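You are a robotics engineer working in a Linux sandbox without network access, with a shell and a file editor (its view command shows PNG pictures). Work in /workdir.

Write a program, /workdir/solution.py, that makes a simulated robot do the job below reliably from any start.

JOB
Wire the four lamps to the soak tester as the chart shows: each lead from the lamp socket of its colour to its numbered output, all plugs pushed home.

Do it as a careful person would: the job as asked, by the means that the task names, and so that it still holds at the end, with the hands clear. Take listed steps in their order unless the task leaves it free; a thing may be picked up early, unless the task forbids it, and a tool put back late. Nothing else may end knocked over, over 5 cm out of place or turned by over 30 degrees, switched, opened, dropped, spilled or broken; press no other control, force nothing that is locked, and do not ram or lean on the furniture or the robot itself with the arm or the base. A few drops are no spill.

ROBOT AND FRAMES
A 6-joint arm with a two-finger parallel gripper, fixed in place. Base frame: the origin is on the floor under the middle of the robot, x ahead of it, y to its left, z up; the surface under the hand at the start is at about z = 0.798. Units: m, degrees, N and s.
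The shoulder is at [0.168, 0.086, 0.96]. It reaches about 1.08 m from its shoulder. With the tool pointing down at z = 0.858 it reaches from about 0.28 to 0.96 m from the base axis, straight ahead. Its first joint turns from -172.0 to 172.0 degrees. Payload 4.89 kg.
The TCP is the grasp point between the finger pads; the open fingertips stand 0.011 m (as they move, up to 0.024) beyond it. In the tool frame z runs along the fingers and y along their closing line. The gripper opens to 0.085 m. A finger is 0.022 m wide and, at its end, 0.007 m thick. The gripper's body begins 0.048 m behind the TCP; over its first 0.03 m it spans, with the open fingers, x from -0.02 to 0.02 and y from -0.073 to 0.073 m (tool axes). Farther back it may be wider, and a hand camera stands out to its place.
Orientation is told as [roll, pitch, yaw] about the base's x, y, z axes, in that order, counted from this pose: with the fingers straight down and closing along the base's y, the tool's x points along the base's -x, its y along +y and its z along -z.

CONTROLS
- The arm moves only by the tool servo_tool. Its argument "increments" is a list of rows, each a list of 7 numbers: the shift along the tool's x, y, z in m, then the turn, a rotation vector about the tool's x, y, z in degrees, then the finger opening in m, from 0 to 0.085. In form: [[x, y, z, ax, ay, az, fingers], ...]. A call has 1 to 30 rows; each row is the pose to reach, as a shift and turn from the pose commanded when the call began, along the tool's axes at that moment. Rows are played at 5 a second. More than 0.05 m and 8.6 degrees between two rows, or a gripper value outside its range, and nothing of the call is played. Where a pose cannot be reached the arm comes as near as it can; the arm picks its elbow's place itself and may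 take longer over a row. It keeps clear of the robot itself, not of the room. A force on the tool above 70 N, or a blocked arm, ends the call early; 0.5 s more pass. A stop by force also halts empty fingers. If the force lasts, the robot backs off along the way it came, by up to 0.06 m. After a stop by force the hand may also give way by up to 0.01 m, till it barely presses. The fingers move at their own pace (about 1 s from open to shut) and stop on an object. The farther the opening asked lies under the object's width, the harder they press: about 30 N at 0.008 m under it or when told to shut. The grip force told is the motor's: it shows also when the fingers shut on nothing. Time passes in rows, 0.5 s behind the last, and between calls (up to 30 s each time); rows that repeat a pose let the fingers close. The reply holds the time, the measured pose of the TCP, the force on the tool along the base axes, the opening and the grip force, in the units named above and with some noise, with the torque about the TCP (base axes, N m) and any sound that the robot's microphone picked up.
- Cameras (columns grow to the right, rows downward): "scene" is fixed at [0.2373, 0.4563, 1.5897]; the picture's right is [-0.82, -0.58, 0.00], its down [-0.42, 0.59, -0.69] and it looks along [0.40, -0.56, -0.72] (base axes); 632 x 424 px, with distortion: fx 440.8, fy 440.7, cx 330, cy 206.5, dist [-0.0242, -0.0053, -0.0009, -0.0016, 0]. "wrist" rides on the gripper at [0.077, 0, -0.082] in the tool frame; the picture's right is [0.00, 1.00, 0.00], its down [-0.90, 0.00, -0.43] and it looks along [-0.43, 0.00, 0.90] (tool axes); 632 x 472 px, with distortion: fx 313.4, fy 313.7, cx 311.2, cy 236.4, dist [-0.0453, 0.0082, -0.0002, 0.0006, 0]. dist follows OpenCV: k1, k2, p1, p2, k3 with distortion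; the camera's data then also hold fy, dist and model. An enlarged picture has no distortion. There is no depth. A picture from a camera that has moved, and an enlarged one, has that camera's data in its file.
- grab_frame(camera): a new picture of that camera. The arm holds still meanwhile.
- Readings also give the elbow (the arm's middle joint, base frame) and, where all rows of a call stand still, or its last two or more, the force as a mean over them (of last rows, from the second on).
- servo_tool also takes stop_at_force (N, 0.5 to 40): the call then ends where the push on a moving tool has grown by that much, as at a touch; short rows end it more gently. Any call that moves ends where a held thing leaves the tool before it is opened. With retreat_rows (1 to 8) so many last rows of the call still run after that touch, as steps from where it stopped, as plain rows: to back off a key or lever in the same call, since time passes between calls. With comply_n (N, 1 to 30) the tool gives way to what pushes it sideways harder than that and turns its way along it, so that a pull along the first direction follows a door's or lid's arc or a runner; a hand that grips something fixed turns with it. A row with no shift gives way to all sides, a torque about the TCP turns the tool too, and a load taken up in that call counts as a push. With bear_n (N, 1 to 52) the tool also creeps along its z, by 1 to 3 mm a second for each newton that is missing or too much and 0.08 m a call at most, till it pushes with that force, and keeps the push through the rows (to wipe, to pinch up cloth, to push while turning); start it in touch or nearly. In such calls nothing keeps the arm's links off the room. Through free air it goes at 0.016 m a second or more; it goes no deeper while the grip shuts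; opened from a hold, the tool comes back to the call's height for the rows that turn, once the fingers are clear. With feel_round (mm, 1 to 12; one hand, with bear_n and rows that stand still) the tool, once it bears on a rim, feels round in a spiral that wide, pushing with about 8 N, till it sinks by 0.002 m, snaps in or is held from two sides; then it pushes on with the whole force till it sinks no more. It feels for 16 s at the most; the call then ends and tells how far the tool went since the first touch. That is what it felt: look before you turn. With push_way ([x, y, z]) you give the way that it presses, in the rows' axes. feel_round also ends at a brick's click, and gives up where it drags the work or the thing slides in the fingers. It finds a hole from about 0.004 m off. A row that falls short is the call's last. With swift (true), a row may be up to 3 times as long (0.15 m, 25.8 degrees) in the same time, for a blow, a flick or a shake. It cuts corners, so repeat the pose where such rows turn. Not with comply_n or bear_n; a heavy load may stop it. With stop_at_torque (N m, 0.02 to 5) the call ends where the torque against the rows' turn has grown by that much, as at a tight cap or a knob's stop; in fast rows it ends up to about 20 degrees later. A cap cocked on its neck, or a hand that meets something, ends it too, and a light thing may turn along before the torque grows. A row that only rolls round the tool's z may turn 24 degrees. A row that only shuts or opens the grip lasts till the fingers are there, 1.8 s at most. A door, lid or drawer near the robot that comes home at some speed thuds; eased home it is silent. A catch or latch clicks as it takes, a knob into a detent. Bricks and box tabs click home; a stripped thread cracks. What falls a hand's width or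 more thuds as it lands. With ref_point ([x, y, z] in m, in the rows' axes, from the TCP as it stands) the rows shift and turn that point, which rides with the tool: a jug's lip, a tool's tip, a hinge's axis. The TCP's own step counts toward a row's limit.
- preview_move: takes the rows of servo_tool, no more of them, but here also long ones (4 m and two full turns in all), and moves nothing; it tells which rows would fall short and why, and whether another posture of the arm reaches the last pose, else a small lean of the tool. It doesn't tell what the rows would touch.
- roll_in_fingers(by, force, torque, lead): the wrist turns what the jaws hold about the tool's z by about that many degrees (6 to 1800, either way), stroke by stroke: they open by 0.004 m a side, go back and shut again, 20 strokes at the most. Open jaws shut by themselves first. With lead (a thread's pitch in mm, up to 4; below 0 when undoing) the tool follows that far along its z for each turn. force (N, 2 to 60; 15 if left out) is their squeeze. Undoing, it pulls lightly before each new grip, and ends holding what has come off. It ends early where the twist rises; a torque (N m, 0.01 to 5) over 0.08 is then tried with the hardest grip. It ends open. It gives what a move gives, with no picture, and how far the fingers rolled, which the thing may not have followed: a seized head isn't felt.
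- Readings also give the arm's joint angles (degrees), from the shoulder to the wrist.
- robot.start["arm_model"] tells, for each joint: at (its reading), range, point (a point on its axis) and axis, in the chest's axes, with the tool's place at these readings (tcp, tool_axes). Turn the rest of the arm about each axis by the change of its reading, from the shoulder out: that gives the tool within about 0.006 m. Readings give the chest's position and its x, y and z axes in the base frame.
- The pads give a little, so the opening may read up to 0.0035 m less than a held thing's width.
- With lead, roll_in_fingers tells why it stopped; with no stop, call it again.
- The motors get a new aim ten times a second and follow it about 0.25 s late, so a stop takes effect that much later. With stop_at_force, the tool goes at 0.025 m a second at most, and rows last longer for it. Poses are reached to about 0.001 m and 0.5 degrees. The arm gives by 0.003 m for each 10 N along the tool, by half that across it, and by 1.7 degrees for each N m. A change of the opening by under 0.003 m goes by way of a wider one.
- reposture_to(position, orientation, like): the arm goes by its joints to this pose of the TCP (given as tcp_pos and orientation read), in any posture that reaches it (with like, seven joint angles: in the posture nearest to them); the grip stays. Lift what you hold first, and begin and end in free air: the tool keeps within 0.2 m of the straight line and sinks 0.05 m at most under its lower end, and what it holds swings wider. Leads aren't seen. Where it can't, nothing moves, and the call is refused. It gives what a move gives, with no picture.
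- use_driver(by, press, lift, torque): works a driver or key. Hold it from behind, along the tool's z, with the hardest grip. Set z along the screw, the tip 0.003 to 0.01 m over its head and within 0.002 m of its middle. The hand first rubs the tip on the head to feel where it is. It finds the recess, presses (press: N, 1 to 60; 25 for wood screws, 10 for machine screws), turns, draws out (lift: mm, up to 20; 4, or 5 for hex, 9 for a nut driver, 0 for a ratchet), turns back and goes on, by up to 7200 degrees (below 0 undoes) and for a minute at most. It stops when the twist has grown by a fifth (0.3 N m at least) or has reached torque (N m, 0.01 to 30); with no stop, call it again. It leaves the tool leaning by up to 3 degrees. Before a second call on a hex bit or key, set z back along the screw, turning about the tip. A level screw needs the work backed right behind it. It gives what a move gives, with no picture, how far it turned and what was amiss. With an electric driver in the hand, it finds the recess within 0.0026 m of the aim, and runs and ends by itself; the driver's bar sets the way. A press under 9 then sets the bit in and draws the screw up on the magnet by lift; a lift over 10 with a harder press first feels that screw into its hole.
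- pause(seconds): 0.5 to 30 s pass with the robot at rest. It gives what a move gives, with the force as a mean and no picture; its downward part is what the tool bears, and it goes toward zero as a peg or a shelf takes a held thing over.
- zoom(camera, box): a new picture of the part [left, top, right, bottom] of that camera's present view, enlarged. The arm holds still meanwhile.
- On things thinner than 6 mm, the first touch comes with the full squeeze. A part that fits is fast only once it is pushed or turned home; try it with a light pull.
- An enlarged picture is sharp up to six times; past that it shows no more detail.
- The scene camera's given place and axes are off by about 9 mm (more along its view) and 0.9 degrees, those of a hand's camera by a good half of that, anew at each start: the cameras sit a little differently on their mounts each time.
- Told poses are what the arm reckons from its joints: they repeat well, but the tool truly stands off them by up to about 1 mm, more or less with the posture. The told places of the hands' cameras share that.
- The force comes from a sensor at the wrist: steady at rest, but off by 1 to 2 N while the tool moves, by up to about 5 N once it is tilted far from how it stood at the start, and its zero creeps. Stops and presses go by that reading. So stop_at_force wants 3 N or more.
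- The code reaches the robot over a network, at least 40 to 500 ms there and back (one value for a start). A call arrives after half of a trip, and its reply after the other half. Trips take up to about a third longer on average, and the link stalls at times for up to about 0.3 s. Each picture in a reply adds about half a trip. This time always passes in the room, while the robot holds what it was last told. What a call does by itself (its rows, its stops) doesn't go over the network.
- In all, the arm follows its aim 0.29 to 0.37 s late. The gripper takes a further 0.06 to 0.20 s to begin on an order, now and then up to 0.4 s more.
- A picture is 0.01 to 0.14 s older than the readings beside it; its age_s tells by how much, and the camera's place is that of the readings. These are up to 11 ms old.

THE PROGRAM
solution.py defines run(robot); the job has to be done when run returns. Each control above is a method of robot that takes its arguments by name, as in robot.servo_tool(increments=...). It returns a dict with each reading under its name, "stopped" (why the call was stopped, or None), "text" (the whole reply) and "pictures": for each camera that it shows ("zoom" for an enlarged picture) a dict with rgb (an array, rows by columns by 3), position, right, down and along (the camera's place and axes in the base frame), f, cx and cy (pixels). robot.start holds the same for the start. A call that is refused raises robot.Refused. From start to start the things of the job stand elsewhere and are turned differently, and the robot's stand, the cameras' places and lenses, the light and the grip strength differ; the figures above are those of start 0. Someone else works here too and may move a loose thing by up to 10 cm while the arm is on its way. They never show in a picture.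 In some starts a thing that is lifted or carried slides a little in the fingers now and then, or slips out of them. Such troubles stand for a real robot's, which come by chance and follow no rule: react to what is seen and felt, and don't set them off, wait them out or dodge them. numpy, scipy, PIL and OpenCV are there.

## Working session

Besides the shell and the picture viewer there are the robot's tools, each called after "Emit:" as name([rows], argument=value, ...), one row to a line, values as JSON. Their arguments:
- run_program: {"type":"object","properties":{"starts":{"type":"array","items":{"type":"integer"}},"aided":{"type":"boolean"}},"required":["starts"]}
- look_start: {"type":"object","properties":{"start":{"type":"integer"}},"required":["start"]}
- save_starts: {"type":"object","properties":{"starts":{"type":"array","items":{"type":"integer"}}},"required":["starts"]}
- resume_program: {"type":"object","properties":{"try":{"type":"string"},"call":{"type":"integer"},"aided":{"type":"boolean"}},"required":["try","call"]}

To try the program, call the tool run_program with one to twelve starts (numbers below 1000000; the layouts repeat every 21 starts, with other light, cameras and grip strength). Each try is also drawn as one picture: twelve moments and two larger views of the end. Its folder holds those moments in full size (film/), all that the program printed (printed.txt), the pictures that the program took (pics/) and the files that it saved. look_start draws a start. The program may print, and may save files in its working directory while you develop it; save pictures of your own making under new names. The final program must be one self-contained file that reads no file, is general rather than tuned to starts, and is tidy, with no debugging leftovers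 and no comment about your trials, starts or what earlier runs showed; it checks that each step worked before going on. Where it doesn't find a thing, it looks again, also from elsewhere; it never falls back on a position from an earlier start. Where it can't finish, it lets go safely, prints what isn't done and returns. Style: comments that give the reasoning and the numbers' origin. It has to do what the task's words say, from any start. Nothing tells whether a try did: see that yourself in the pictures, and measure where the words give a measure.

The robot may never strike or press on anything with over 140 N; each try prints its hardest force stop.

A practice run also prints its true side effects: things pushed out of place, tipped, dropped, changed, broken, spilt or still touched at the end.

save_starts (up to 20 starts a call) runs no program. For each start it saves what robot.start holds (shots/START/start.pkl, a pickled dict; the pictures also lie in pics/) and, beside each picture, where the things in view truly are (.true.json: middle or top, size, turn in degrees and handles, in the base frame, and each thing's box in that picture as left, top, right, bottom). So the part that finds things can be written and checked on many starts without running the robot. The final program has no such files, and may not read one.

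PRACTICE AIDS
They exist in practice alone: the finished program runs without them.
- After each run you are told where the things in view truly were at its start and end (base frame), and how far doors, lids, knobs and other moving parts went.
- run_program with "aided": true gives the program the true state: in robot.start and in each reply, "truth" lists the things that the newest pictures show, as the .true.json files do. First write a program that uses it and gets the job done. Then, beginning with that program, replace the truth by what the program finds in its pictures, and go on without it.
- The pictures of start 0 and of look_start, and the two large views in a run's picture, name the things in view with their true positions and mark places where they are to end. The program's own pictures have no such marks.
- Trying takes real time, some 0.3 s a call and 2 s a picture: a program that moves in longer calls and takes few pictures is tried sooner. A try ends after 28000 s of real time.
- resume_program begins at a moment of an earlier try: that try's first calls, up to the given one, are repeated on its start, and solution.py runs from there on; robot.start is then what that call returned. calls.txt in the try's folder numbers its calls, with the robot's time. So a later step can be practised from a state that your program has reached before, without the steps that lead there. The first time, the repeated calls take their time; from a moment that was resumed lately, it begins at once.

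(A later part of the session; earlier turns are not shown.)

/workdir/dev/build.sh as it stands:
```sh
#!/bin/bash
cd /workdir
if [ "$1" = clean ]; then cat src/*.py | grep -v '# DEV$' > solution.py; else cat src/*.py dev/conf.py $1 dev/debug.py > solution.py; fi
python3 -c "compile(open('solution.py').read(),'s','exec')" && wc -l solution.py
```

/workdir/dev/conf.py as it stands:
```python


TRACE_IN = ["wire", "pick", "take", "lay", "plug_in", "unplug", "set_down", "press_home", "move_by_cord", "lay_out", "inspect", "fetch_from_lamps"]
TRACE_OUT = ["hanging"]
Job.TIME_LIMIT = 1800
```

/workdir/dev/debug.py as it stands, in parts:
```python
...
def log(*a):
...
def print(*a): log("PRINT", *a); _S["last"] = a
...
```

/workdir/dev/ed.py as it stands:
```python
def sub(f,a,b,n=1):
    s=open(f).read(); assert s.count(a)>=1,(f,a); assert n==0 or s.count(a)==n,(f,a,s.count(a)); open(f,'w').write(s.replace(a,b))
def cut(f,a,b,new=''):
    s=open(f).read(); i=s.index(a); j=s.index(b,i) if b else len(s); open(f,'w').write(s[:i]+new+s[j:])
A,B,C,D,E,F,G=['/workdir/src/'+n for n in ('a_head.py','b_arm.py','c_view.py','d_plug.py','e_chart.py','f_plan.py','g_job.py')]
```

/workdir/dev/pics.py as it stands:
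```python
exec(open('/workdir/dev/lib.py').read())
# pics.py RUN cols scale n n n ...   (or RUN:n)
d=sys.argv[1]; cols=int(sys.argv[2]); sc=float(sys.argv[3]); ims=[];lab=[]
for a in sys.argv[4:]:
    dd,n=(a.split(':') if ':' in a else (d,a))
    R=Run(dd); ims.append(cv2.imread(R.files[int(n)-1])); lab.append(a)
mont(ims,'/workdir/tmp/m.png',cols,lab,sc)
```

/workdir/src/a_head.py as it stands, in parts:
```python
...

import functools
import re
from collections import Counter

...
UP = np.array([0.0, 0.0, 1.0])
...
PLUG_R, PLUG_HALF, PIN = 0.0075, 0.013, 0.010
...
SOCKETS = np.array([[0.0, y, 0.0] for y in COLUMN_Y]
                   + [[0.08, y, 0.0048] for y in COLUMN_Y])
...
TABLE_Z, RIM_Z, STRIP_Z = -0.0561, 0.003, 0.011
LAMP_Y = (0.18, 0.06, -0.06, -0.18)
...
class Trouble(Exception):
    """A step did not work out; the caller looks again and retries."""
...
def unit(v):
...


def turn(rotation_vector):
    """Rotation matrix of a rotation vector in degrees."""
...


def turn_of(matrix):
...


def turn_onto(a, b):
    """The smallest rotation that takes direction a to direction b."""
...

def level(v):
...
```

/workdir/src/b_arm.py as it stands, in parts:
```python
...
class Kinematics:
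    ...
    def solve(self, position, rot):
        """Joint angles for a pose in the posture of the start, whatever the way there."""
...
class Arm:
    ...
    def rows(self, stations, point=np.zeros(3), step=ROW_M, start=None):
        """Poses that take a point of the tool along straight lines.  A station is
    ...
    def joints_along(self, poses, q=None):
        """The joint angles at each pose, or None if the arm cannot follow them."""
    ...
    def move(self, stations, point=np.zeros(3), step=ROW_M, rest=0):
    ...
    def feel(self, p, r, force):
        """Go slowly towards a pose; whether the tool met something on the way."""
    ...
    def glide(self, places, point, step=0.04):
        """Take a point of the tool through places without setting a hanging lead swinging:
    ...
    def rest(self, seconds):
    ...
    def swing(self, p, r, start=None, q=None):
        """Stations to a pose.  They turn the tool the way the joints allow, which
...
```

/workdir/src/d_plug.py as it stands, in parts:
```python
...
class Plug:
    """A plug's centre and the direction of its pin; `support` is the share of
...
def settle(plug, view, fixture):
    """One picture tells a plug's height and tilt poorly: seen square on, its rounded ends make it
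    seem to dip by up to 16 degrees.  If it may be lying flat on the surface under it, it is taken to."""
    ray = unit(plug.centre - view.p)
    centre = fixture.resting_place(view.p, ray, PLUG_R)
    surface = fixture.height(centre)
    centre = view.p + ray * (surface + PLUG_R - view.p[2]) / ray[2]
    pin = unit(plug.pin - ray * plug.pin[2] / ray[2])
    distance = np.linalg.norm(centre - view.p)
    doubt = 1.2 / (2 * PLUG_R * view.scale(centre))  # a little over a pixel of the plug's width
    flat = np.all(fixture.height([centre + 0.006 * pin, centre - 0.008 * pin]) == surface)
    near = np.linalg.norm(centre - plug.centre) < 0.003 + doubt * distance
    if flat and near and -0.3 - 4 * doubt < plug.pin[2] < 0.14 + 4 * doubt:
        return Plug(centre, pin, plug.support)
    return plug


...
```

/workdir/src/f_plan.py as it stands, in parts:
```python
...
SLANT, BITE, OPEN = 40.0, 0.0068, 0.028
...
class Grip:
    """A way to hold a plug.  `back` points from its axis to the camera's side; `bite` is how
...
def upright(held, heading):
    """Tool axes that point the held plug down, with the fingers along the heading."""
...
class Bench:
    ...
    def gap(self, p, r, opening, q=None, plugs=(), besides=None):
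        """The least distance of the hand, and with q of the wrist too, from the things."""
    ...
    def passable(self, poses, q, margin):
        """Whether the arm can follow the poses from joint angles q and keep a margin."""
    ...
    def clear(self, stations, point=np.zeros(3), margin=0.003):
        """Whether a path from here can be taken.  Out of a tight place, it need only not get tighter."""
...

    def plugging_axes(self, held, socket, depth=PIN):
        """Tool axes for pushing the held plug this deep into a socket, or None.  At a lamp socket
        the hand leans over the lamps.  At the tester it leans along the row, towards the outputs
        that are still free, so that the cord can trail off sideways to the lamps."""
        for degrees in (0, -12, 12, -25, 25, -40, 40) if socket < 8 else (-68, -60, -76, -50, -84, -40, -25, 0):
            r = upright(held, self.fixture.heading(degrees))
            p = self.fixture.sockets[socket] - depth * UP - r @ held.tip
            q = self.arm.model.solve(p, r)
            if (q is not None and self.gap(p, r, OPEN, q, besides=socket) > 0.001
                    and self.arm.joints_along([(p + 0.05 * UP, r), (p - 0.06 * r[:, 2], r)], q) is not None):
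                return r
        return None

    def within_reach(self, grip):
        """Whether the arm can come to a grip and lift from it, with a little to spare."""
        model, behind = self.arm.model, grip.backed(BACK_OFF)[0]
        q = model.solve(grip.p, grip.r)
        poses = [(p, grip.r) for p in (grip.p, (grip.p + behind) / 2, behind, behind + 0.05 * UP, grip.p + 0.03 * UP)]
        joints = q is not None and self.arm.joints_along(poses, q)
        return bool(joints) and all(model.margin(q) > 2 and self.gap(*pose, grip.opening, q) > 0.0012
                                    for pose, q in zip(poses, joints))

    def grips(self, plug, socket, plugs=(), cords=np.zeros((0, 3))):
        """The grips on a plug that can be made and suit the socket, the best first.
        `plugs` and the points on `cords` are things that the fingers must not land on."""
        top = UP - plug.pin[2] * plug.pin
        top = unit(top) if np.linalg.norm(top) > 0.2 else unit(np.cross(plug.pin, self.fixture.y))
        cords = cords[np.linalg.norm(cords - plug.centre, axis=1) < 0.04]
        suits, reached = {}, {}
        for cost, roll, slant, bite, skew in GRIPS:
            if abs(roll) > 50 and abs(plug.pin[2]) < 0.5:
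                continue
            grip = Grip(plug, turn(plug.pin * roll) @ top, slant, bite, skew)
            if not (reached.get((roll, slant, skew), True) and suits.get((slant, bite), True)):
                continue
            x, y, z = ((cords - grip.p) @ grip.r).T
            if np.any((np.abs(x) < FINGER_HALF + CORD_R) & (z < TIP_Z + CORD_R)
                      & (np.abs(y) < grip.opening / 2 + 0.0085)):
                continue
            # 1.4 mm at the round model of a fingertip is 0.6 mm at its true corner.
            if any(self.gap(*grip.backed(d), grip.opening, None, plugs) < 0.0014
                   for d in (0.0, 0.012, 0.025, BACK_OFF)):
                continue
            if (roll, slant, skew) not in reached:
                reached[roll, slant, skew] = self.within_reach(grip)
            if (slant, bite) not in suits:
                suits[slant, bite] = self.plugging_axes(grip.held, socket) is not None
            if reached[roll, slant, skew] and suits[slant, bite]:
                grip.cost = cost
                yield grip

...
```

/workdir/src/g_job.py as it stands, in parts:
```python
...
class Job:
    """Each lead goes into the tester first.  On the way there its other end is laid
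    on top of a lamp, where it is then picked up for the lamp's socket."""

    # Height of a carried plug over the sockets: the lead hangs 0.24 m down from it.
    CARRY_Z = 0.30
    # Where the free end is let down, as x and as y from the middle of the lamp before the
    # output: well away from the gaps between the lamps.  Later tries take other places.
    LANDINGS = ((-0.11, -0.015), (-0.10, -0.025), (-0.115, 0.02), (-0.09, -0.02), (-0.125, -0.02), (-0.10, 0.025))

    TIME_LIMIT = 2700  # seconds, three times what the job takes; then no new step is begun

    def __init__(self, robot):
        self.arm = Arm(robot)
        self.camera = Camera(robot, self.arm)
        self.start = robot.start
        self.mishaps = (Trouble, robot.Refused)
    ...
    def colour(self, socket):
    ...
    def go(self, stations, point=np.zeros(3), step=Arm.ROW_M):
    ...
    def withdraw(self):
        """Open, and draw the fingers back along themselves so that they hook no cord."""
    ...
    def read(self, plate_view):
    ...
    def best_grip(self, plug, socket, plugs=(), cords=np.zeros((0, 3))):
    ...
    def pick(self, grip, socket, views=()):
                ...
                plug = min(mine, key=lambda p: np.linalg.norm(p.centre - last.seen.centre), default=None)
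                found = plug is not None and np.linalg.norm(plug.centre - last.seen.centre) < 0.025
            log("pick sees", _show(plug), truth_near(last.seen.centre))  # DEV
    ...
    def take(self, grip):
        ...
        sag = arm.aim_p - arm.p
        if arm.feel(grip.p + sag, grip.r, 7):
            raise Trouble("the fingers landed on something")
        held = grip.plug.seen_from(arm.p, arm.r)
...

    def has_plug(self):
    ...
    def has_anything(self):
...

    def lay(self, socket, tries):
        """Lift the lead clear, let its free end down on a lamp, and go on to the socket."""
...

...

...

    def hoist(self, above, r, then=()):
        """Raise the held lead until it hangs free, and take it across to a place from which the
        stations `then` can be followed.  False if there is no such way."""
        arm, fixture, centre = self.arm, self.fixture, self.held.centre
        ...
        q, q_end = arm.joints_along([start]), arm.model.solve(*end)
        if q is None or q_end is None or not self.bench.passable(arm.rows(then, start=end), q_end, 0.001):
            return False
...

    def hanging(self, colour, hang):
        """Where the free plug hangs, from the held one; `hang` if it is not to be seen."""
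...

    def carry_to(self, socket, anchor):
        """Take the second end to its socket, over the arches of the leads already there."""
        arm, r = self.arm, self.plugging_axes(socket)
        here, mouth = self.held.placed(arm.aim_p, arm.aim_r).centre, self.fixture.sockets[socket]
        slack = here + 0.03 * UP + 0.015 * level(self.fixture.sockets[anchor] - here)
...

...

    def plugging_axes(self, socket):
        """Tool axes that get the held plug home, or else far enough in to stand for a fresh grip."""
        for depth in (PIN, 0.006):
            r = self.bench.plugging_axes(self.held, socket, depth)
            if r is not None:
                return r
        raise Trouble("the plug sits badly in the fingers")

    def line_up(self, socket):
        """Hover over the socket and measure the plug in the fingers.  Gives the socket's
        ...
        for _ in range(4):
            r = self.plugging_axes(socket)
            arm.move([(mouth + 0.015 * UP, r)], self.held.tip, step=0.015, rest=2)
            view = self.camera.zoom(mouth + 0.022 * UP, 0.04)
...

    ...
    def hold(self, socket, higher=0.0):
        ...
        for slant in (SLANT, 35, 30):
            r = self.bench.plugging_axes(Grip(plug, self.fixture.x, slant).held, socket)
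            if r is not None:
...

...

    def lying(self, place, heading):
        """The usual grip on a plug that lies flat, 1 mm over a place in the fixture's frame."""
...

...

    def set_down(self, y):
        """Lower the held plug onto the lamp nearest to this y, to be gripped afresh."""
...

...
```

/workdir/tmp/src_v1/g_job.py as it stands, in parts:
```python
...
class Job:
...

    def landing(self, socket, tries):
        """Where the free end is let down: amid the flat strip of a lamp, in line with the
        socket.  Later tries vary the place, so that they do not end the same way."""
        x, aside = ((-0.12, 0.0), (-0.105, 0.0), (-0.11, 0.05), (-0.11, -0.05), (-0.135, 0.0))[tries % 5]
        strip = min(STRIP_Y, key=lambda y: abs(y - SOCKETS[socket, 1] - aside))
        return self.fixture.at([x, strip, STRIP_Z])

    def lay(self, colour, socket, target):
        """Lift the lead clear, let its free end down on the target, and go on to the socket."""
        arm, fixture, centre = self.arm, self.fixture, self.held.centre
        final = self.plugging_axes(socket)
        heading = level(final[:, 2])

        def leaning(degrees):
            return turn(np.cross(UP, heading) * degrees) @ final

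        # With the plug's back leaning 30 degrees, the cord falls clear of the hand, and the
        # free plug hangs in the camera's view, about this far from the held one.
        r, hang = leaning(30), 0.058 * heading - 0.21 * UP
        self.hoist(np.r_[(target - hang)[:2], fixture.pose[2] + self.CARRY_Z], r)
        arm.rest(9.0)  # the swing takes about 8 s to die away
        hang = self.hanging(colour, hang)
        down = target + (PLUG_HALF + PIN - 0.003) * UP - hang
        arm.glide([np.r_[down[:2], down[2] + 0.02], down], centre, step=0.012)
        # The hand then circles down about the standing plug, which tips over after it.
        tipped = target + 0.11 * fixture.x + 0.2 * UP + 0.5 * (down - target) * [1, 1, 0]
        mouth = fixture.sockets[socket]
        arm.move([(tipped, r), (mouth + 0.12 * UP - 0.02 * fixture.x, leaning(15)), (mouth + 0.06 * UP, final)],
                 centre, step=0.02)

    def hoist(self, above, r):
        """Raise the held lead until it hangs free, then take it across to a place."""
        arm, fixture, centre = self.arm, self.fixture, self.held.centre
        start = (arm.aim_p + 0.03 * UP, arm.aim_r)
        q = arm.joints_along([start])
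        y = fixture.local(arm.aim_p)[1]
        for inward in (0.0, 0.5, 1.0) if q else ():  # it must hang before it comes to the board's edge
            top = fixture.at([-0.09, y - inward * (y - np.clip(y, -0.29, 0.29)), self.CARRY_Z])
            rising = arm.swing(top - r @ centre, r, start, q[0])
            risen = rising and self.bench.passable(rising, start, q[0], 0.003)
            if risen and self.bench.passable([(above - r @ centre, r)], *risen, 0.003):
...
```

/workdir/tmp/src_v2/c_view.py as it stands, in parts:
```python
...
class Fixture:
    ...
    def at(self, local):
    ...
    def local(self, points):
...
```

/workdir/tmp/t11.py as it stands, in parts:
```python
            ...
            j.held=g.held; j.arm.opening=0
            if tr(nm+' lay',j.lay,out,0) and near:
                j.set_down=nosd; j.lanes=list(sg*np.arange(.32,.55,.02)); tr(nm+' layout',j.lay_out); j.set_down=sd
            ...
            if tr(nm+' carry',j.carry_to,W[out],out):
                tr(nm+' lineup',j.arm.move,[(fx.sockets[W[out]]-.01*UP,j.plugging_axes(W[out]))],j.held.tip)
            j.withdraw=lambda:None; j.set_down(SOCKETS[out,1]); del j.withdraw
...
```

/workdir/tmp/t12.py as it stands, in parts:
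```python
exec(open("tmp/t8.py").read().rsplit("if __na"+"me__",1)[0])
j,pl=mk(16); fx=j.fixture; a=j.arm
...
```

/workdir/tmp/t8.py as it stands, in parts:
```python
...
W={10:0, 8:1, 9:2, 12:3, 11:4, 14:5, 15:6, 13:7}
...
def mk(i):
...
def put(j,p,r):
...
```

View /workdir/tmp/m.png

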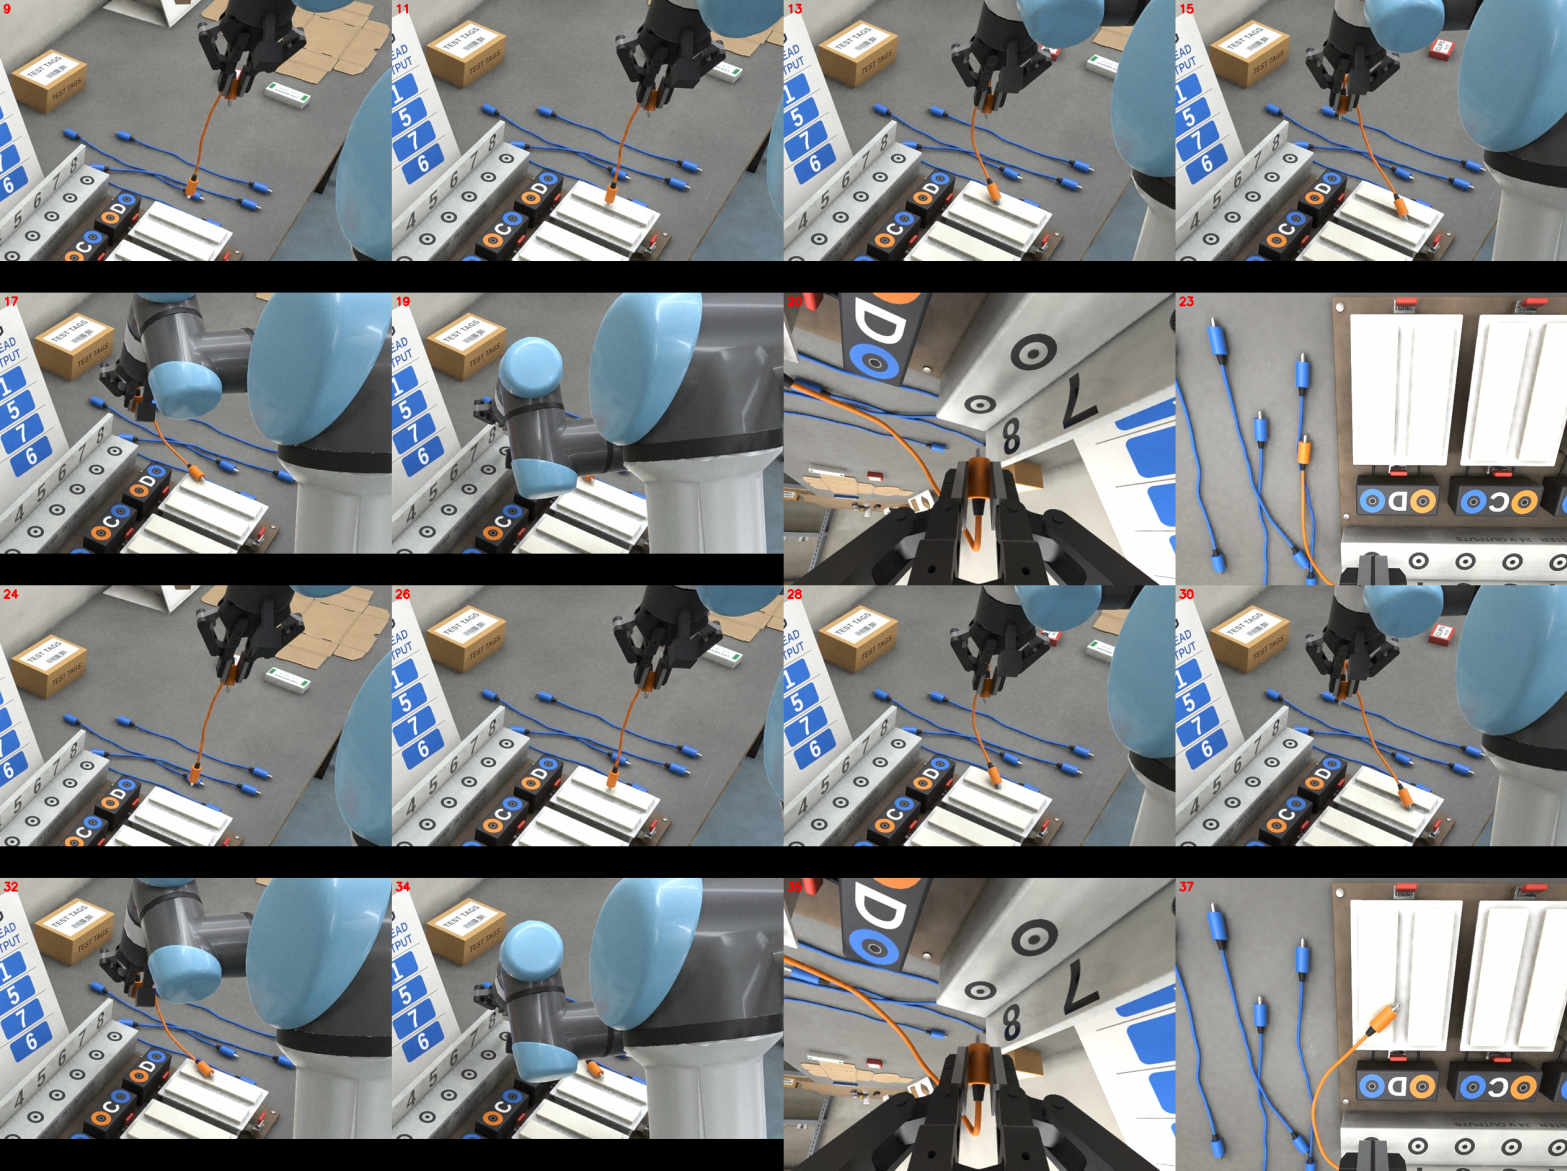

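```bash
cd /workdir && python3 tmp/b8.py; python3 dev/pics.py 022_start1 4 0.62 11 13 15 17 19 23 26 28 30 32 34 37
```

```text
15 sock-30 (-0.11, -0.015) (-63,-28,130) *(-72,-108) *(-71,-104) (-78,-24,133) (-60,-32,130) *(-43,-115) *(-43,-97) *(-45,-86) *(-41,-117) *(-36,-126) *(-53,-94) *(-85,-106)
15 sock-30 (-0.1, -0.025) (-86,-31,142) (-71,-28,132) (-81,-26,134) (-78,-21,132) (-89,-24,138) (-72,-27,132) (-88,-21,137) (-86,-23,137) (-76,-22,130)
14 sock+30 (-0.11, -0.015) (-112,-28,159) *(74,-170) *(-66,-170) (-95,-46,163) (-127,-7,160) *(108,-177) (-128,+2,155) (-108,-17,153) *(53,-156) (-117,-14,158) *(-44,-120) *(-51,-116)
14 sock+30 (-0.1, -0.025) (-91,-19,146) (-104,+1,146) (-91,-23,148) (-99,-25,162) (-97,-19,150) *(-102,+57,152) (-78,-24,145)
13 sock-30 (-0.11, -0.015) (-115,-35,147) (-121,-1,139) (-83,-21,141) *(-122,-62,168) (-134,-6,150) *(108,-289) (-121,-7,144) (-105,-21,142) *(52,-268) (-123,+4,143) none (-113,-14,138)
13 sock-30 (-0.1, -0.025) (-76,-25,146) (-94,-16,141) (-92,-19,143) (-104,-14,130) (-95,-16,145) (-98,-22,130) (-88,-27,147) (-103,-10,137) (-102,-26,133) (-80,-30,123) (-93,-25,127)
12 sock+30 (-0.11, -0.015) (-87,-46,151) (-118,+2,161) (-103,-5,167) *(-91,-149) (-118,+3,161) (-119,-4,166) (-114,-16,174) (-122,-36,169) (-112,-20,176) *(-106,+57,157) (-108,-17,175) (-108,-12,172)
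12 sock+30 (-0.1, -0.025) (-83,-37,134) (-85,-34,156) (-96,+7,161) (-85,-26,144)
11 sock-30 (-0.11, -0.015) *(-115,-61,173) *(-104,-63,154) (-107,-34,139) *(-115,-60,179) *(-116,-61,172) *(-115,-61,171) (-103,-8,132) (-107,-33,141) (-95,-18,136) *(-93,-57)
11 sock-30 (-0.1, -0.025) (-100,-33,139) (-85,-31,128) *(-115,-61,172) (-101,-10,150) (-87,-31,127)
10 sock+30 (-0.11, -0.015) *(-98,+57,157) (-99,-12,173) (-118,-31,180) (-102,-15,175) (-66,+32,184) (-89,+10,158) (-74,+8,155) (-86,-5,163) (-111,+2,155) (-126,-29,166) *(-162,+178) (-96,-14,173)
10 sock+30 (-0.1, -0.025) (-100,-6,169) (-104,-13,164) *(-42,+47) (-55,+38,155) (-104,+8,156) (-98,-9,169)
9 sock-30 (-0.11, -0.015) *(-99,-63,154) (-102,-23,137) (-89,-10,129) *(-85,-59) *(-101,-58) (-91,-14,135) *(-88,-63,156)
9 sock-30 (-0.1, -0.025) (-75,-31,122) *(-91,-59) (-92,-19,127) (-78,-33,127)
8 sock+30 (-0.11, -0.015) (-112,+33,139) (-107,-23,156) (-102,-13,151) (-132,+8,162) (-120,-1,156) (-122,+6,155)
8 sock+30 (-0.1, -0.025) (-13,+11,102) (-108,-9,147) (-94,-18,147) (-92,-21,146) (-115,-3,153) (-111,+31,140) (-113,+35,142) *(-73,+79) (-114,-7,155) (-108,+4,146)
```

View /workdir/tmp/m.png

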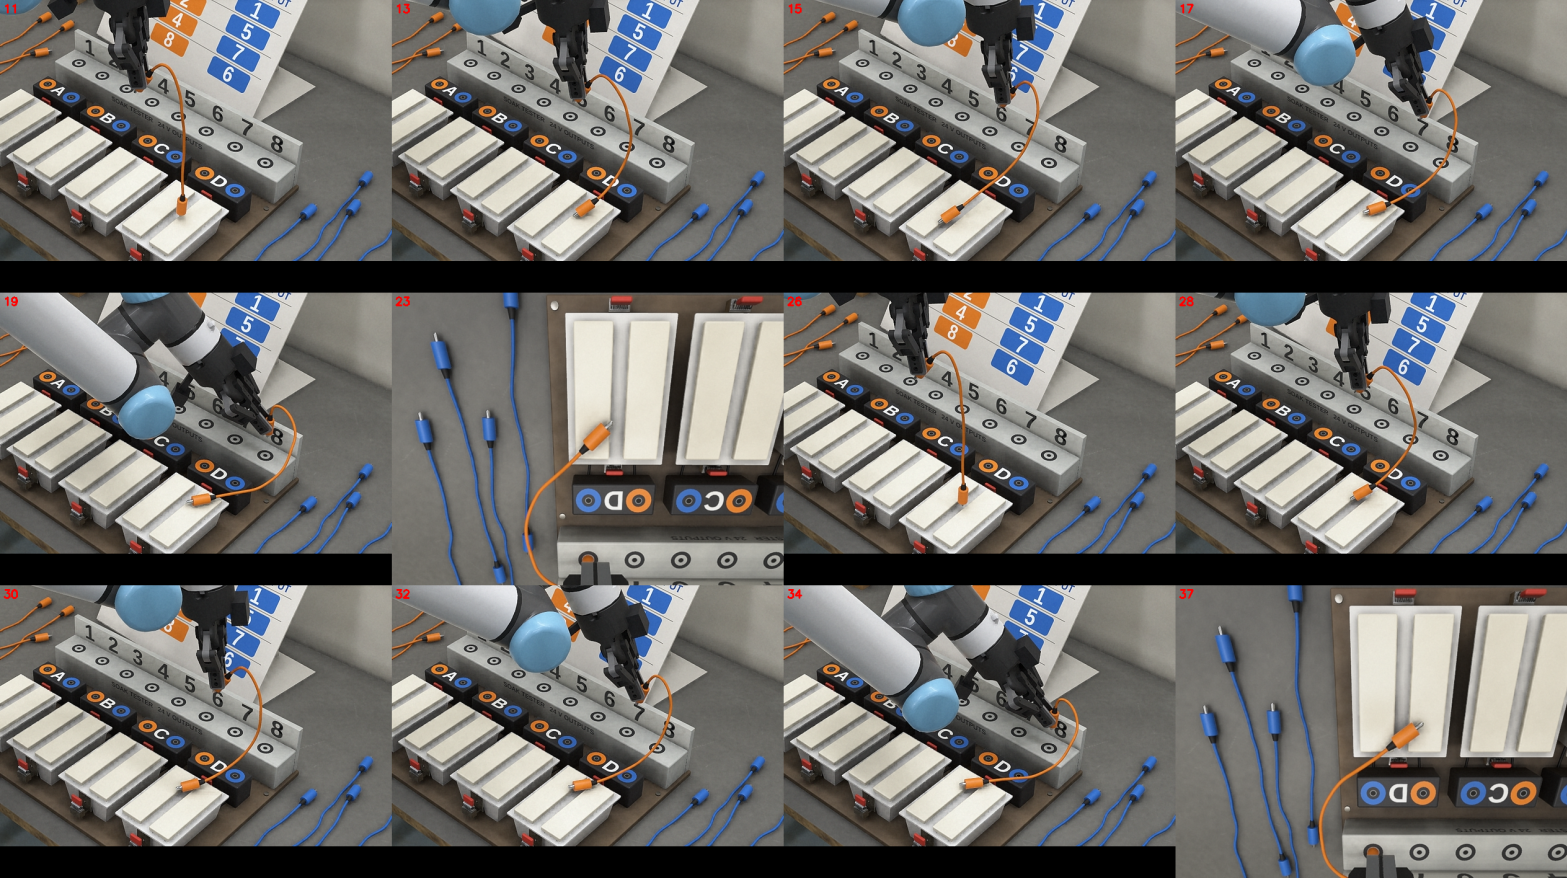

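```bash
cd /workdir && python3 - <<'E'
exec(open('dev/ed.py').read())
sub(D,"near = np.linalg.norm(centre - plug.centre) < 0.003 + doubt * distance","near = np.linalg.norm(centre - plug.centre) < 0.003 + 1.8 * doubt * distance")
sub(G,"found = plug is not None and np.linalg.norm(plug.centre - last.seen.centre) < 0.025","found = plug is not None")
sub(G,"""        if arm.feel(grip.p + sag, grip.r, 7):
""","""        # In the last 3 mm, a touch is only the fingertips on the surface under the plug.
        if arm.feel(grip.p + sag, grip.r, 7) and np.linalg.norm(arm.p - grip.p) > 0.003:
""")
sub(F,"""        that are still free, so that the cord can trail off sideways to the lamps.\"\"\"
        for degrees in (0, -12, 12, -25, 25, -40, 40) if socket < 8 else (-68, -60, -76, -50, -84, -40, -25, 0):
""","""        that are still free, so that the cord can trail off sideways to the lamps.  At the last
        output it leans outwards, or the cord would hang over the board's end.\"\"\"
        along_row = np.array([68, 60, 76, 50, 84, 40, 25, 0]) * (1 if socket == 15 else -1)
        for degrees in (0, -12, 12, -25, 25, -40, 40) if socket < 8 else along_row:
""")
cut(G,"    def lay(self, socket, tries):","    def hoist(",'''    def landing(self, socket, tries):
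        x, aside = self.LANDINGS[tries % len(self.LANDINGS)]
        return self.fixture.at([x, min(LAMP_Y, key=lambda y: abs(y - SOCKETS[socket, 1])) + aside, STRIP_Z])

    ARC = ((0.25, 0.197, 30), (0.5, 0.187, 30), (0.75, 0.193, 15))

    def lay(self, socket, tries):
        """Lift the lead clear, let its free end down on a lamp, and go on to the socket."""
        arm, fixture, centre = self.arm, self.fixture, self.held.centre
        final = self.plugging_axes(socket)
        heading = level(final[:, 2])

        def leaning(degrees):
            return turn(np.cross(UP, heading) * degrees) @ final

        def descent(target, hang):
            """The hand stands the free plug on the target, then circles down about it, and the plug tips
            over after it.  On a wider circle the cord would drag it along, on a tighter one push it away."""
            down, end = target + (PLUG_HALF + PIN - 0.003) * UP - hang, fixture.sockets[socket] + 0.06 * UP
            first = unit(down - target)
            sweep = turn_of(turn_onto(first, unit(end - target)))
            return [(down, leaning(30)), *((target + radius * turn(sweep * share) @ first, leaning(lean))
                                           for share, radius, lean in self.ARC), (end, final)]

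        # With the plug's back leaning 30 degrees, the cord falls clear of the hand, and the
        # free plug hangs in the camera's view, about this far from the held one.
        hang = 0.058 * heading - 0.21 * UP
        for further in (0.0, 0.012, 0.024):  # a board that stands close leaves the upper arm little room
            target = self.landing(socket, tries) + further * fixture.x
            if self.hoist(np.r_[(target - hang)[:2], fixture.pose[2] + self.CARRY_Z], leaning(30), descent(target, hang)):
                break
        else:
            raise Trouble("no clear way to lift the lead")
        arm.rest(8.0)  # the swing takes this long to die away
        if not self.has_plug():
            raise Trouble("the plug has slipped")
        (down, _), *circle = descent(target, self.hanging(self.colour(socket), hang))
        arm.glide([down + 0.02 * UP, down], centre, step=0.012)
        self.go(circle, centre, step=0.02)

''')
sub(G,'''    def hoist(self, above, r, then=()):
        """Raise the held lead until it hangs free, and take it across to a place from which the
        stations `then` can be followed.  False if there is no such way."""''','''    def hoist(self, above, r, then):
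        """Raise the held lead until it hangs free, and take its plug across to a place from which
        that can follow the stations `then`.  False if there is no such way."""''')
sub(G,"passable(arm.rows(then, start=end), q_end, 0.001)","passable(arm.rows(then, centre, start=end), q_end, 0.001)")
cut(G,"    def lying(self, place","    def set_down(",'''    def lying(self, place, heading, slant=SLANT):
        """A grip on a plug that lies flat, 1 mm over a place in the fixture's frame."""
        return Grip(Plug(self.fixture.at(place) + (PLUG_R + 0.001) * UP, self.fixture.heading(heading)), UP, slant)

    def lay_out(self):
        """Lift the held lead clear and draw it out along a free lane of the table, to be gripped afresh."""
        arm, fixture, centre = self.arm, self.fixture, self.held.centre
        for lane in self.lanes:
            for heading in np.sign(lane) * np.array([-35, -70, 35, 70]):
                grip = self.lying([0.13, lane, TABLE_Z], heading, 70)  # steep, to keep the wrist off the table
                # The free end touches down at about x = -0.14; from then on it is only ever pulled.
                down = [(grip.p + grip.r @ centre - back * fixture.x + up * UP, grip.r)
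                        for back, up in ((0.2, 0.25), (0.07, 0.17), (0, 0.03))]
                if self.hoist(fixture.at([-0.07, lane, self.CARRY_Z]), grip.r, down):
                    arm.rest(4.0)
                    self.go(down, centre, step=0.02)
                    arm.feel(grip.p, grip.r, 4)
                    self.strayed = not self.has_anything()
                    return self.withdraw()
        self.set_down(fixture.local(arm.aim_p)[1])

''')
E
sed -i 's/and near:/and True:/' tmp/t11.py
(for i in 0 9 10 13 17; do python3 tmp/t11.py $i; done > tmp/oa.txt 2>&1 &) ; for i in 1 3 4 11 16; do python3 tmp/t11.py $i; done; sleep 5; cat tmp/oa.txt
```

```text
1 16 10 {'o9(0.18,0.29) nogrip': 1}
3 16 10 {}
4 16 10 {}
11 16 9 {'o15(0.10,0.29) nogrip': 1}
16 16 9 {'o15(-0.15,0.40) lay no clear way to lift the lead': 1, 'o15(0.18,0.35) lay no clear way to lift the lead': 1, 'o14(-0.07,-0.46) layout the way is not clear': 1, 'o14(0.11,-0.45) layout the way is not clear': 1, 'o13(-0.10,-0.31) layout the way is not clear': 1, 'o13(0.19,-0.49) layout the way is not clear': 1, 'o12(-0.17,-0.36) layout the way is not clear': 1, 'o12(0.17,-0.34) layout the way is not clear': 1, 'o8(-0.11,-0.43) layout the way is not clear': 1, 'o8(0.23,-0.28) layout the way is not clear': 1}
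0 16 10 {'o15(0.21,0.28) nogrip': 1}
9 16 11 {'o14(-0.06,-0.46) nogrip': 1}
10 16 11 {'o9(-0.18,0.31) lay MOCK unreachable': 1}
13 16 9 {}
17 16 9 {}
```

```bash
cd /workdir && grep -n "def landing" -A48 src/g_job.py | head -75 && cat > tmp/t13.py <<'E'
exec(open("tmp/t8.py").read().rsplit("if __na"+"me__",1)[0])
j,pl=mk(16); fx=j.fixture; a=j.arm
print('J1',fx.local(a.model.points[0]),fx.pose)
for out,x,y,hd in ((15,-.15,.40,180),):
    j.bench.seated={s for o in range(out+1,16) for s in (o,W[o])}
    p=Plug(fx.at([x,y,TABLE_Z+PLUG_R]),fx.heading(hd))
    g=j.best_grip(p,out); put(j,g.p,g.r); j.held=g.held; a.opening=0; print(out,'q',a.q)
    final=j.plugging_axes(out); h=level(final[:,2]); print(' heading',np.degrees(np.arctan2(h@fx.y,h@fx.x)), a.model.solve(fx.sockets[out]-final@j.held.tip,final))
    r=turn(np.cross(UP,h)*30)@final
    for tries in range(3):
        target = j.landing(out,tries)
        hang=.058*h-.21*UP; above=np.r_[(target - hang)[:2], fx.pose[2] + j.CARRY_Z]
        m=a.model.margin; a.model.margin=lambda q:1
        q=a.model.solve(above-r@j.held.centre,r); q2=a.model.solve(above-.06*UP-r@j.held.centre,r); del a.model.margin
        print('  ',fx.local(above),q,q is not None and m(q),q2)
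E
python3 tmp/t13.py
```

```text
323:    def landing(self, socket, tries):
324-        x, aside = self.LANDINGS[tries % len(self.LANDINGS)]
325-        return self.fixture.at([x, min(LAMP_Y, key=lambda y: abs(y - SOCKETS[socket, 1])) + aside, STRIP_Z])
326-
327-    ARC = ((0.25, 0.197, 30), (0.5, 0.187, 30), (0.75, 0.193, 15))
328-
329-    def lay(self, socket, tries):
330-        """Lift the lead clear, let its free end down on a lamp, and go on to the socket."""
331-        arm, fixture, centre = self.arm, self.fixture, self.held.centre
332-        final = self.plugging_axes(socket)
333-        heading = level(final[:, 2])
334-
335-        def leaning(degrees):
336-            return turn(np.cross(UP, heading) * degrees) @ final
337-
338-        def descent(target, hang):
339-            """The hand stands the free plug on the target, then circles down about it, and the plug tips
340-            over after it.  On a wider circle the cord would drag it along, on a tighter one push it away."""
341-            down, end = target + (PLUG_HALF + PIN - 0.003) * UP - hang, fixture.sockets[socket] + 0.06 * UP
342-            first = unit(down - target)
343-            sweep = turn_of(turn_onto(first, unit(end - target)))
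344-            return [(down, leaning(30)), *((target + radius * turn(sweep * share) @ first, leaning(lean))
345-                                           for share, radius, lean in self.ARC), (end, final)]
346-
347-        # With the plug's back leaning 30 degrees, the cord falls clear of the hand, and the
348-        # free plug hangs in the camera's view, about this far from the held one.
349-        hang = 0.058 * heading - 0.21 * UP
350-        for further in (0.0, 0.012, 0.024):  # a board that stands close leaves the upper arm little room
351-            target = self.landing(socket, tries) + further * fixture.x
352-            if self.hoist(np.r_[(target - hang)[:2], fixture.pose[2] + self.CARRY_Z], leaning(30), descent(target, hang)):
353-                break
354-        else:
355-            raise Trouble("no clear way to lift the lead")
356-        arm.rest(8.0)  # the swing takes this long to die away
357-        if not self.has_plug():
358-            raise Trouble("the plug has slipped")
359-        (down, _), *circle = descent(target, self.hanging(self.colour(socket), hang))
360-        arm.glide([down + 0.02 * UP, down], centre, step=0.012)
361-        self.go(circle, centre, step=0.02)
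362-
363-    def hoist(self, above, r, then):
364-        """Raise the held lead until it hangs free, and take its plug across to a place from which
365-        that can follow the stations `then`.  False if there is no such way."""
366-        arm, fixture, centre = self.arm, self.fixture, self.held.centre
367-        start, end = (arm.aim_p + 0.03 * UP, arm.aim_r), (above - r @ centre, r)
368-        q, q_end = arm.joints_along([start]), arm.model.solve(*end)
369-        if q is None or q_end is None or not self.bench.passable(arm.rows(then, centre, start=end), q_end, 0.001):
370-            return False
371-        y, z = fixture.local(arm.aim_p)[1], fixture.local(above)[2]
J1 [-0.5075  0.1497  0.1646] [  0.3131  -0.4647   0.7954 -45.    ]
15 q [-33.5082  39.5662  98.7142  88.8526  81.2124   7.4516]
 heading 68.00000000000001 [-100.3065   44.1943   76.3211   95.7804   57.4986 -130.6111]
   [-0.1317 -0.2488  0.3   ] [-109.7767    8.4762   83.486    85.1351   82.6787 -133.2008] -4.276678287443644 [-109.776     9.3844   91.2136   93.7695   82.6796 -133.2009]
   [-0.1217 -0.2588  0.3   ] [-109.2946   10.436    81.1866   84.8582   82.6211 -132.7169] -3.794615633683108 [-109.2936   11.3049   88.9309   93.4691   82.6225 -132.7179]
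   [-0.1367 -0.2138  0.3   ] [-108.6335    4.2747   88.2402   85.8341   82.5451 -132.0568] -3.1335348521952113 [-108.6333    5.2544   95.9555   94.5288   82.5452 -132.0565]
```

```bash
cd /workdir && python3 - <<'E'
exec(open('dev/ed.py').read())
cut(F,"    def plugging_axes(self, held","    def within_reach(",'''    def plugging_axes(self, held, socket, depth=PIN):
        """Tool axes for pushing the held plug this deep into a socket, the best first.  At a lamp
        socket the hand leans over the lamps.  At the tester it leans along the row, over the outputs
        that are still free, so that the cord can trail off sideways to the lamps.  At the last
        output it rather leans outwards, or the cord would hang over the board's end."""
        along_row = [68, 60, 76, 50] * (socket == 15) + [-68, -60, -76, -50, -84, -40, -25, 0]
        for degrees in (0, -12, 12, -25, 25, -40, 40) if socket < 8 else along_row:
            r = upright(held, self.fixture.heading(degrees))
            p = self.fixture.sockets[socket] - depth * UP - r @ held.tip
            q = self.arm.model.solve(p, r)
            if (q is not None and self.gap(p, r, OPEN, q, besides=socket) > 0.001
                    and self.arm.joints_along([(p + 0.05 * UP, r), (p - 0.06 * r[:, 2], r)], q) is not None):
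                yield r

''')
sub(F,"suits[slant, bite] = self.plugging_axes(grip.held, socket) is not None","suits[slant, bite] = next(self.plugging_axes(grip.held, socket), None) is not None")
cut(G,"    def landing(self, socket, tries):","    def hanging(",'''    def landing(self, socket, side, tries):
        """Where to let the free end down when the cord falls towards +y (side 1) or -y (side -1)."""
        x, aside = self.LANDINGS[tries % len(self.LANDINGS)]
        return self.fixture.at([x, min(LAMP_Y, key=lambda y: abs(y - SOCKETS[socket, 1])) + side * aside, STRIP_Z])

    ARC = ((0.25, 0.197, 30), (0.5, 0.187, 30), (0.75, 0.193, 15))

    def descent(self, target, hang, socket, final):
        """Stations of the held plug.  It stands the free one on the target, then circles down about it,
        and that tips over after it.  A wider circle would drag it along, a tighter one push it away."""
        down, end = target + (PLUG_HALF + PIN - 0.003) * UP - hang, self.fixture.sockets[socket] + 0.06 * UP
        first = unit(down - target)
        sweep = turn_of(turn_onto(first, unit(end - target)))
        circle = [(target + radius * turn(sweep * share) @ first, lean) for share, radius, lean in self.ARC]
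        # With the plug's back leaning 30 degrees, the cord falls clear of the hand.
        return [(place, turn(np.cross(UP, level(final[:, 2])) * lean) @ final)
                for place, lean in ((down, 30), *circle, (end, 0))]

    def lay(self, socket, tries):
        """Lift the lead clear, let its free end down on a lamp, and go on to the socket."""
        arm, fixture, centre = self.arm, self.fixture, self.held.centre
        # A board that stands close leaves the upper arm little room, so the end may have to land further on.
        for final, further in itertools.product(self.plugging_axes(socket), (0.0, 0.012, 0.024)):
            heading = level(final[:, 2])
            target = self.landing(socket, 1 if heading @ fixture.y > 0.1 else -1, tries) + further * fixture.x
            hang = 0.058 * heading - 0.21 * UP  # about this far from the held plug hangs the free one
            stations = self.descent(target, hang, socket, final)
            if self.hoist(np.r_[stations[0][0][:2], fixture.pose[2] + self.CARRY_Z], stations):
                break
        else:
            raise Trouble("no clear way to lift the lead")
        arm.rest(8.0)  # the swing takes this long to die away
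        if not self.has_plug():
            raise Trouble("the plug has slipped")
        (down, _), *circle = self.descent(target, self.hanging(self.colour(socket), hang), socket, final)
        arm.glide([down + 0.02 * UP, down], centre, step=0.012)
        if not self.bench.clear(circle, centre, margin=0.001):
            raise Trouble("the way to the socket is not clear")
        arm.move(circle, centre, step=0.02)

    def hoist(self, above, then):
        """Raise the held lead until it hangs free, and take its plug across to a place from which
        that can follow the stations `then`.  False if there is no such way."""
        arm, fixture, centre, r = self.arm, self.fixture, self.held.centre, then[0][1]
        start, end = (arm.aim_p + 0.03 * UP, arm.aim_r), (above - r @ centre, r)
        q, q_end, onward = arm.joints_along([start]), arm.model.solve(*end), arm.rows(then, centre, start=end)
        if q is None or q_end is None or not self.bench.passable(onward, q_end, 0.002):
            return False
        y, z = fixture.local(arm.aim_p)[1], fixture.local(above)[2]
        for x in (-0.09, -0.04, 0.02, 0.08):
            for inward in (0.0, 0.5, 1.0):  # it must hang before it comes to the board's edge
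                top = fixture.at([x, y - inward * (y - np.clip(y, -0.29, 0.29)), z])
                rising = arm.swing(top - r @ centre, r, start, q[0])
                if rising and self.bench.clear([start, *rising, end, *onward], margin=0.002):
                    arm.move([(*start, 0.015), *rising], step=0.03)
                    arm.glide([above], centre)
                    return True
        return False

''')
sub(G,"arm, r = self.arm, self.plugging_axes(socket)\n        here,","arm, r = self.arm, self.plugging_axes(socket)[0]\n        here,")
cut(G,"    def plugging_axes(self, socket):","    def line_up(",'''    def plugging_axes(self, socket):
        """All tool axes that get the held plug home, or else far enough in to stand for a fresh grip."""
        for depth in (PIN, 0.006):
            options = list(self.bench.plugging_axes(self.held, socket, depth))
            if options:
                return options
        raise Trouble("the plug sits badly in the fingers")

''')
sub(G,"""            r = self.plugging_axes(socket)
            arm.move([(mouth + 0.015""","""            r = min(self.plugging_axes(socket), key=lambda r: np.linalg.norm(turn_of(arm.aim_r.T @ r)))
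            if np.linalg.norm(turn_of(arm.aim_r.T @ r)) > 45:
                raise Trouble("the plug sits badly in the fingers")
            arm.move([(mouth + 0.015""")
sub(G,"r = self.bench.plugging_axes(Grip(plug, self.fixture.x, slant).held, socket)","r = next(self.bench.plugging_axes(Grip(plug, self.fixture.x, slant).held, socket), None)")
sub(G,"""                if self.hoist(fixture.at([-0.07, lane, self.CARRY_Z]), grip.r, down):
                    arm.rest(4.0)
                    self.go(down, centre, step=0.02)
""","""                if self.hoist(fixture.at([-0.07, lane, self.CARRY_Z]), down):
                    arm.rest(4.0)
                    arm.move(down, centre, step=0.02)
""")
sub(A,"import functools\n","import functools\nimport itertools\n")
sub(G,"LANDINGS = ((-0.11, -0.015), (-0.10, -0.025), (-0.115, 0.02), (-0.09, -0.02), (-0.125, -0.02), (-0.10, 0.025))","LANDINGS = ((-0.10, 0.005), (-0.10, 0.025), (-0.10, -0.02), (-0.09, 0.02), (-0.12, 0.02), (-0.09, -0.01))")
E
sed -i 's/j.plugging_axes(W\[out\]))\]/j.plugging_axes(W[out])[0])]/' tmp/t11.py
(for i in 0 2 5 6 7 8 9 10 13 17; do python3 tmp/t11.py $i; done > tmp/oa.txt 2>&1 &) ; for i in 1 3 4 11 12 14 15 16 18 19; do python3 tmp/t11.py $i; done; sleep 8; cat tmp/oa.txt
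```

```text
1 16 11 {'o9(0.18,0.29) nogrip': 1}
3 16 12 {}
4 16 12 {}
11 16 11 {'o15(0.10,0.29) nogrip': 1}
12 16 10 {}
14 16 11 {}
15 16 14 {}
16 16 12 {}
18 16 11 {}
19 16 13 {'o8(0.16,-0.29) nogrip': 1}
0 16 11 {'o15(0.21,0.28) nogrip': 1}
2 16 11 {}
5 16 14 {'o14(0.18,-0.49) nogrip': 1}
6 16 11 {}
7 16 11 {}
8 16 12 {'o9(0.23,0.29) nogrip': 1}
9 16 12 {'o14(-0.06,-0.46) nogrip': 1}
10 16 12 {'o11(-0.17,0.39) lay MOCK unreachable': 1}
13 16 11 {}
17 16 11 {}
```

```bash
cd /workdir && cat > dev/e15.py <<'E'


_landing = Job.landing
ARCS = (Job.ARC, ((0.25, 0.200, 30), (0.5, 0.195, 26), (0.75, 0.19, 14)))
def landing2(self, socket, side, tries):
    k = int(abs(self.start["tcp_pos"][0]) * 1e4) + socket // 2
    if tries: self.ARC = ARCS[0]; return _landing(self, socket, side, tries)
    ly = min(LAMP_Y, key=lambda y: abs(y - SOCKETS[socket, 1])); near = (SOCKETS[socket, 1] - ly) * side > 0
    aside = (0.022, 0.003, -0.018)[k % 3]; self.ARC = ARCS[k // 3 % 2]
    log("VARIANT", socket, side, int(near), aside, k // 3 % 2)
    return self.fixture.at([-0.095 if near else -0.105, ly + side * aside, STRIP_Z])
Job.landing = landing2
E
dev/build.sh dev/e15.py
```

```text
1844 solution.py
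```

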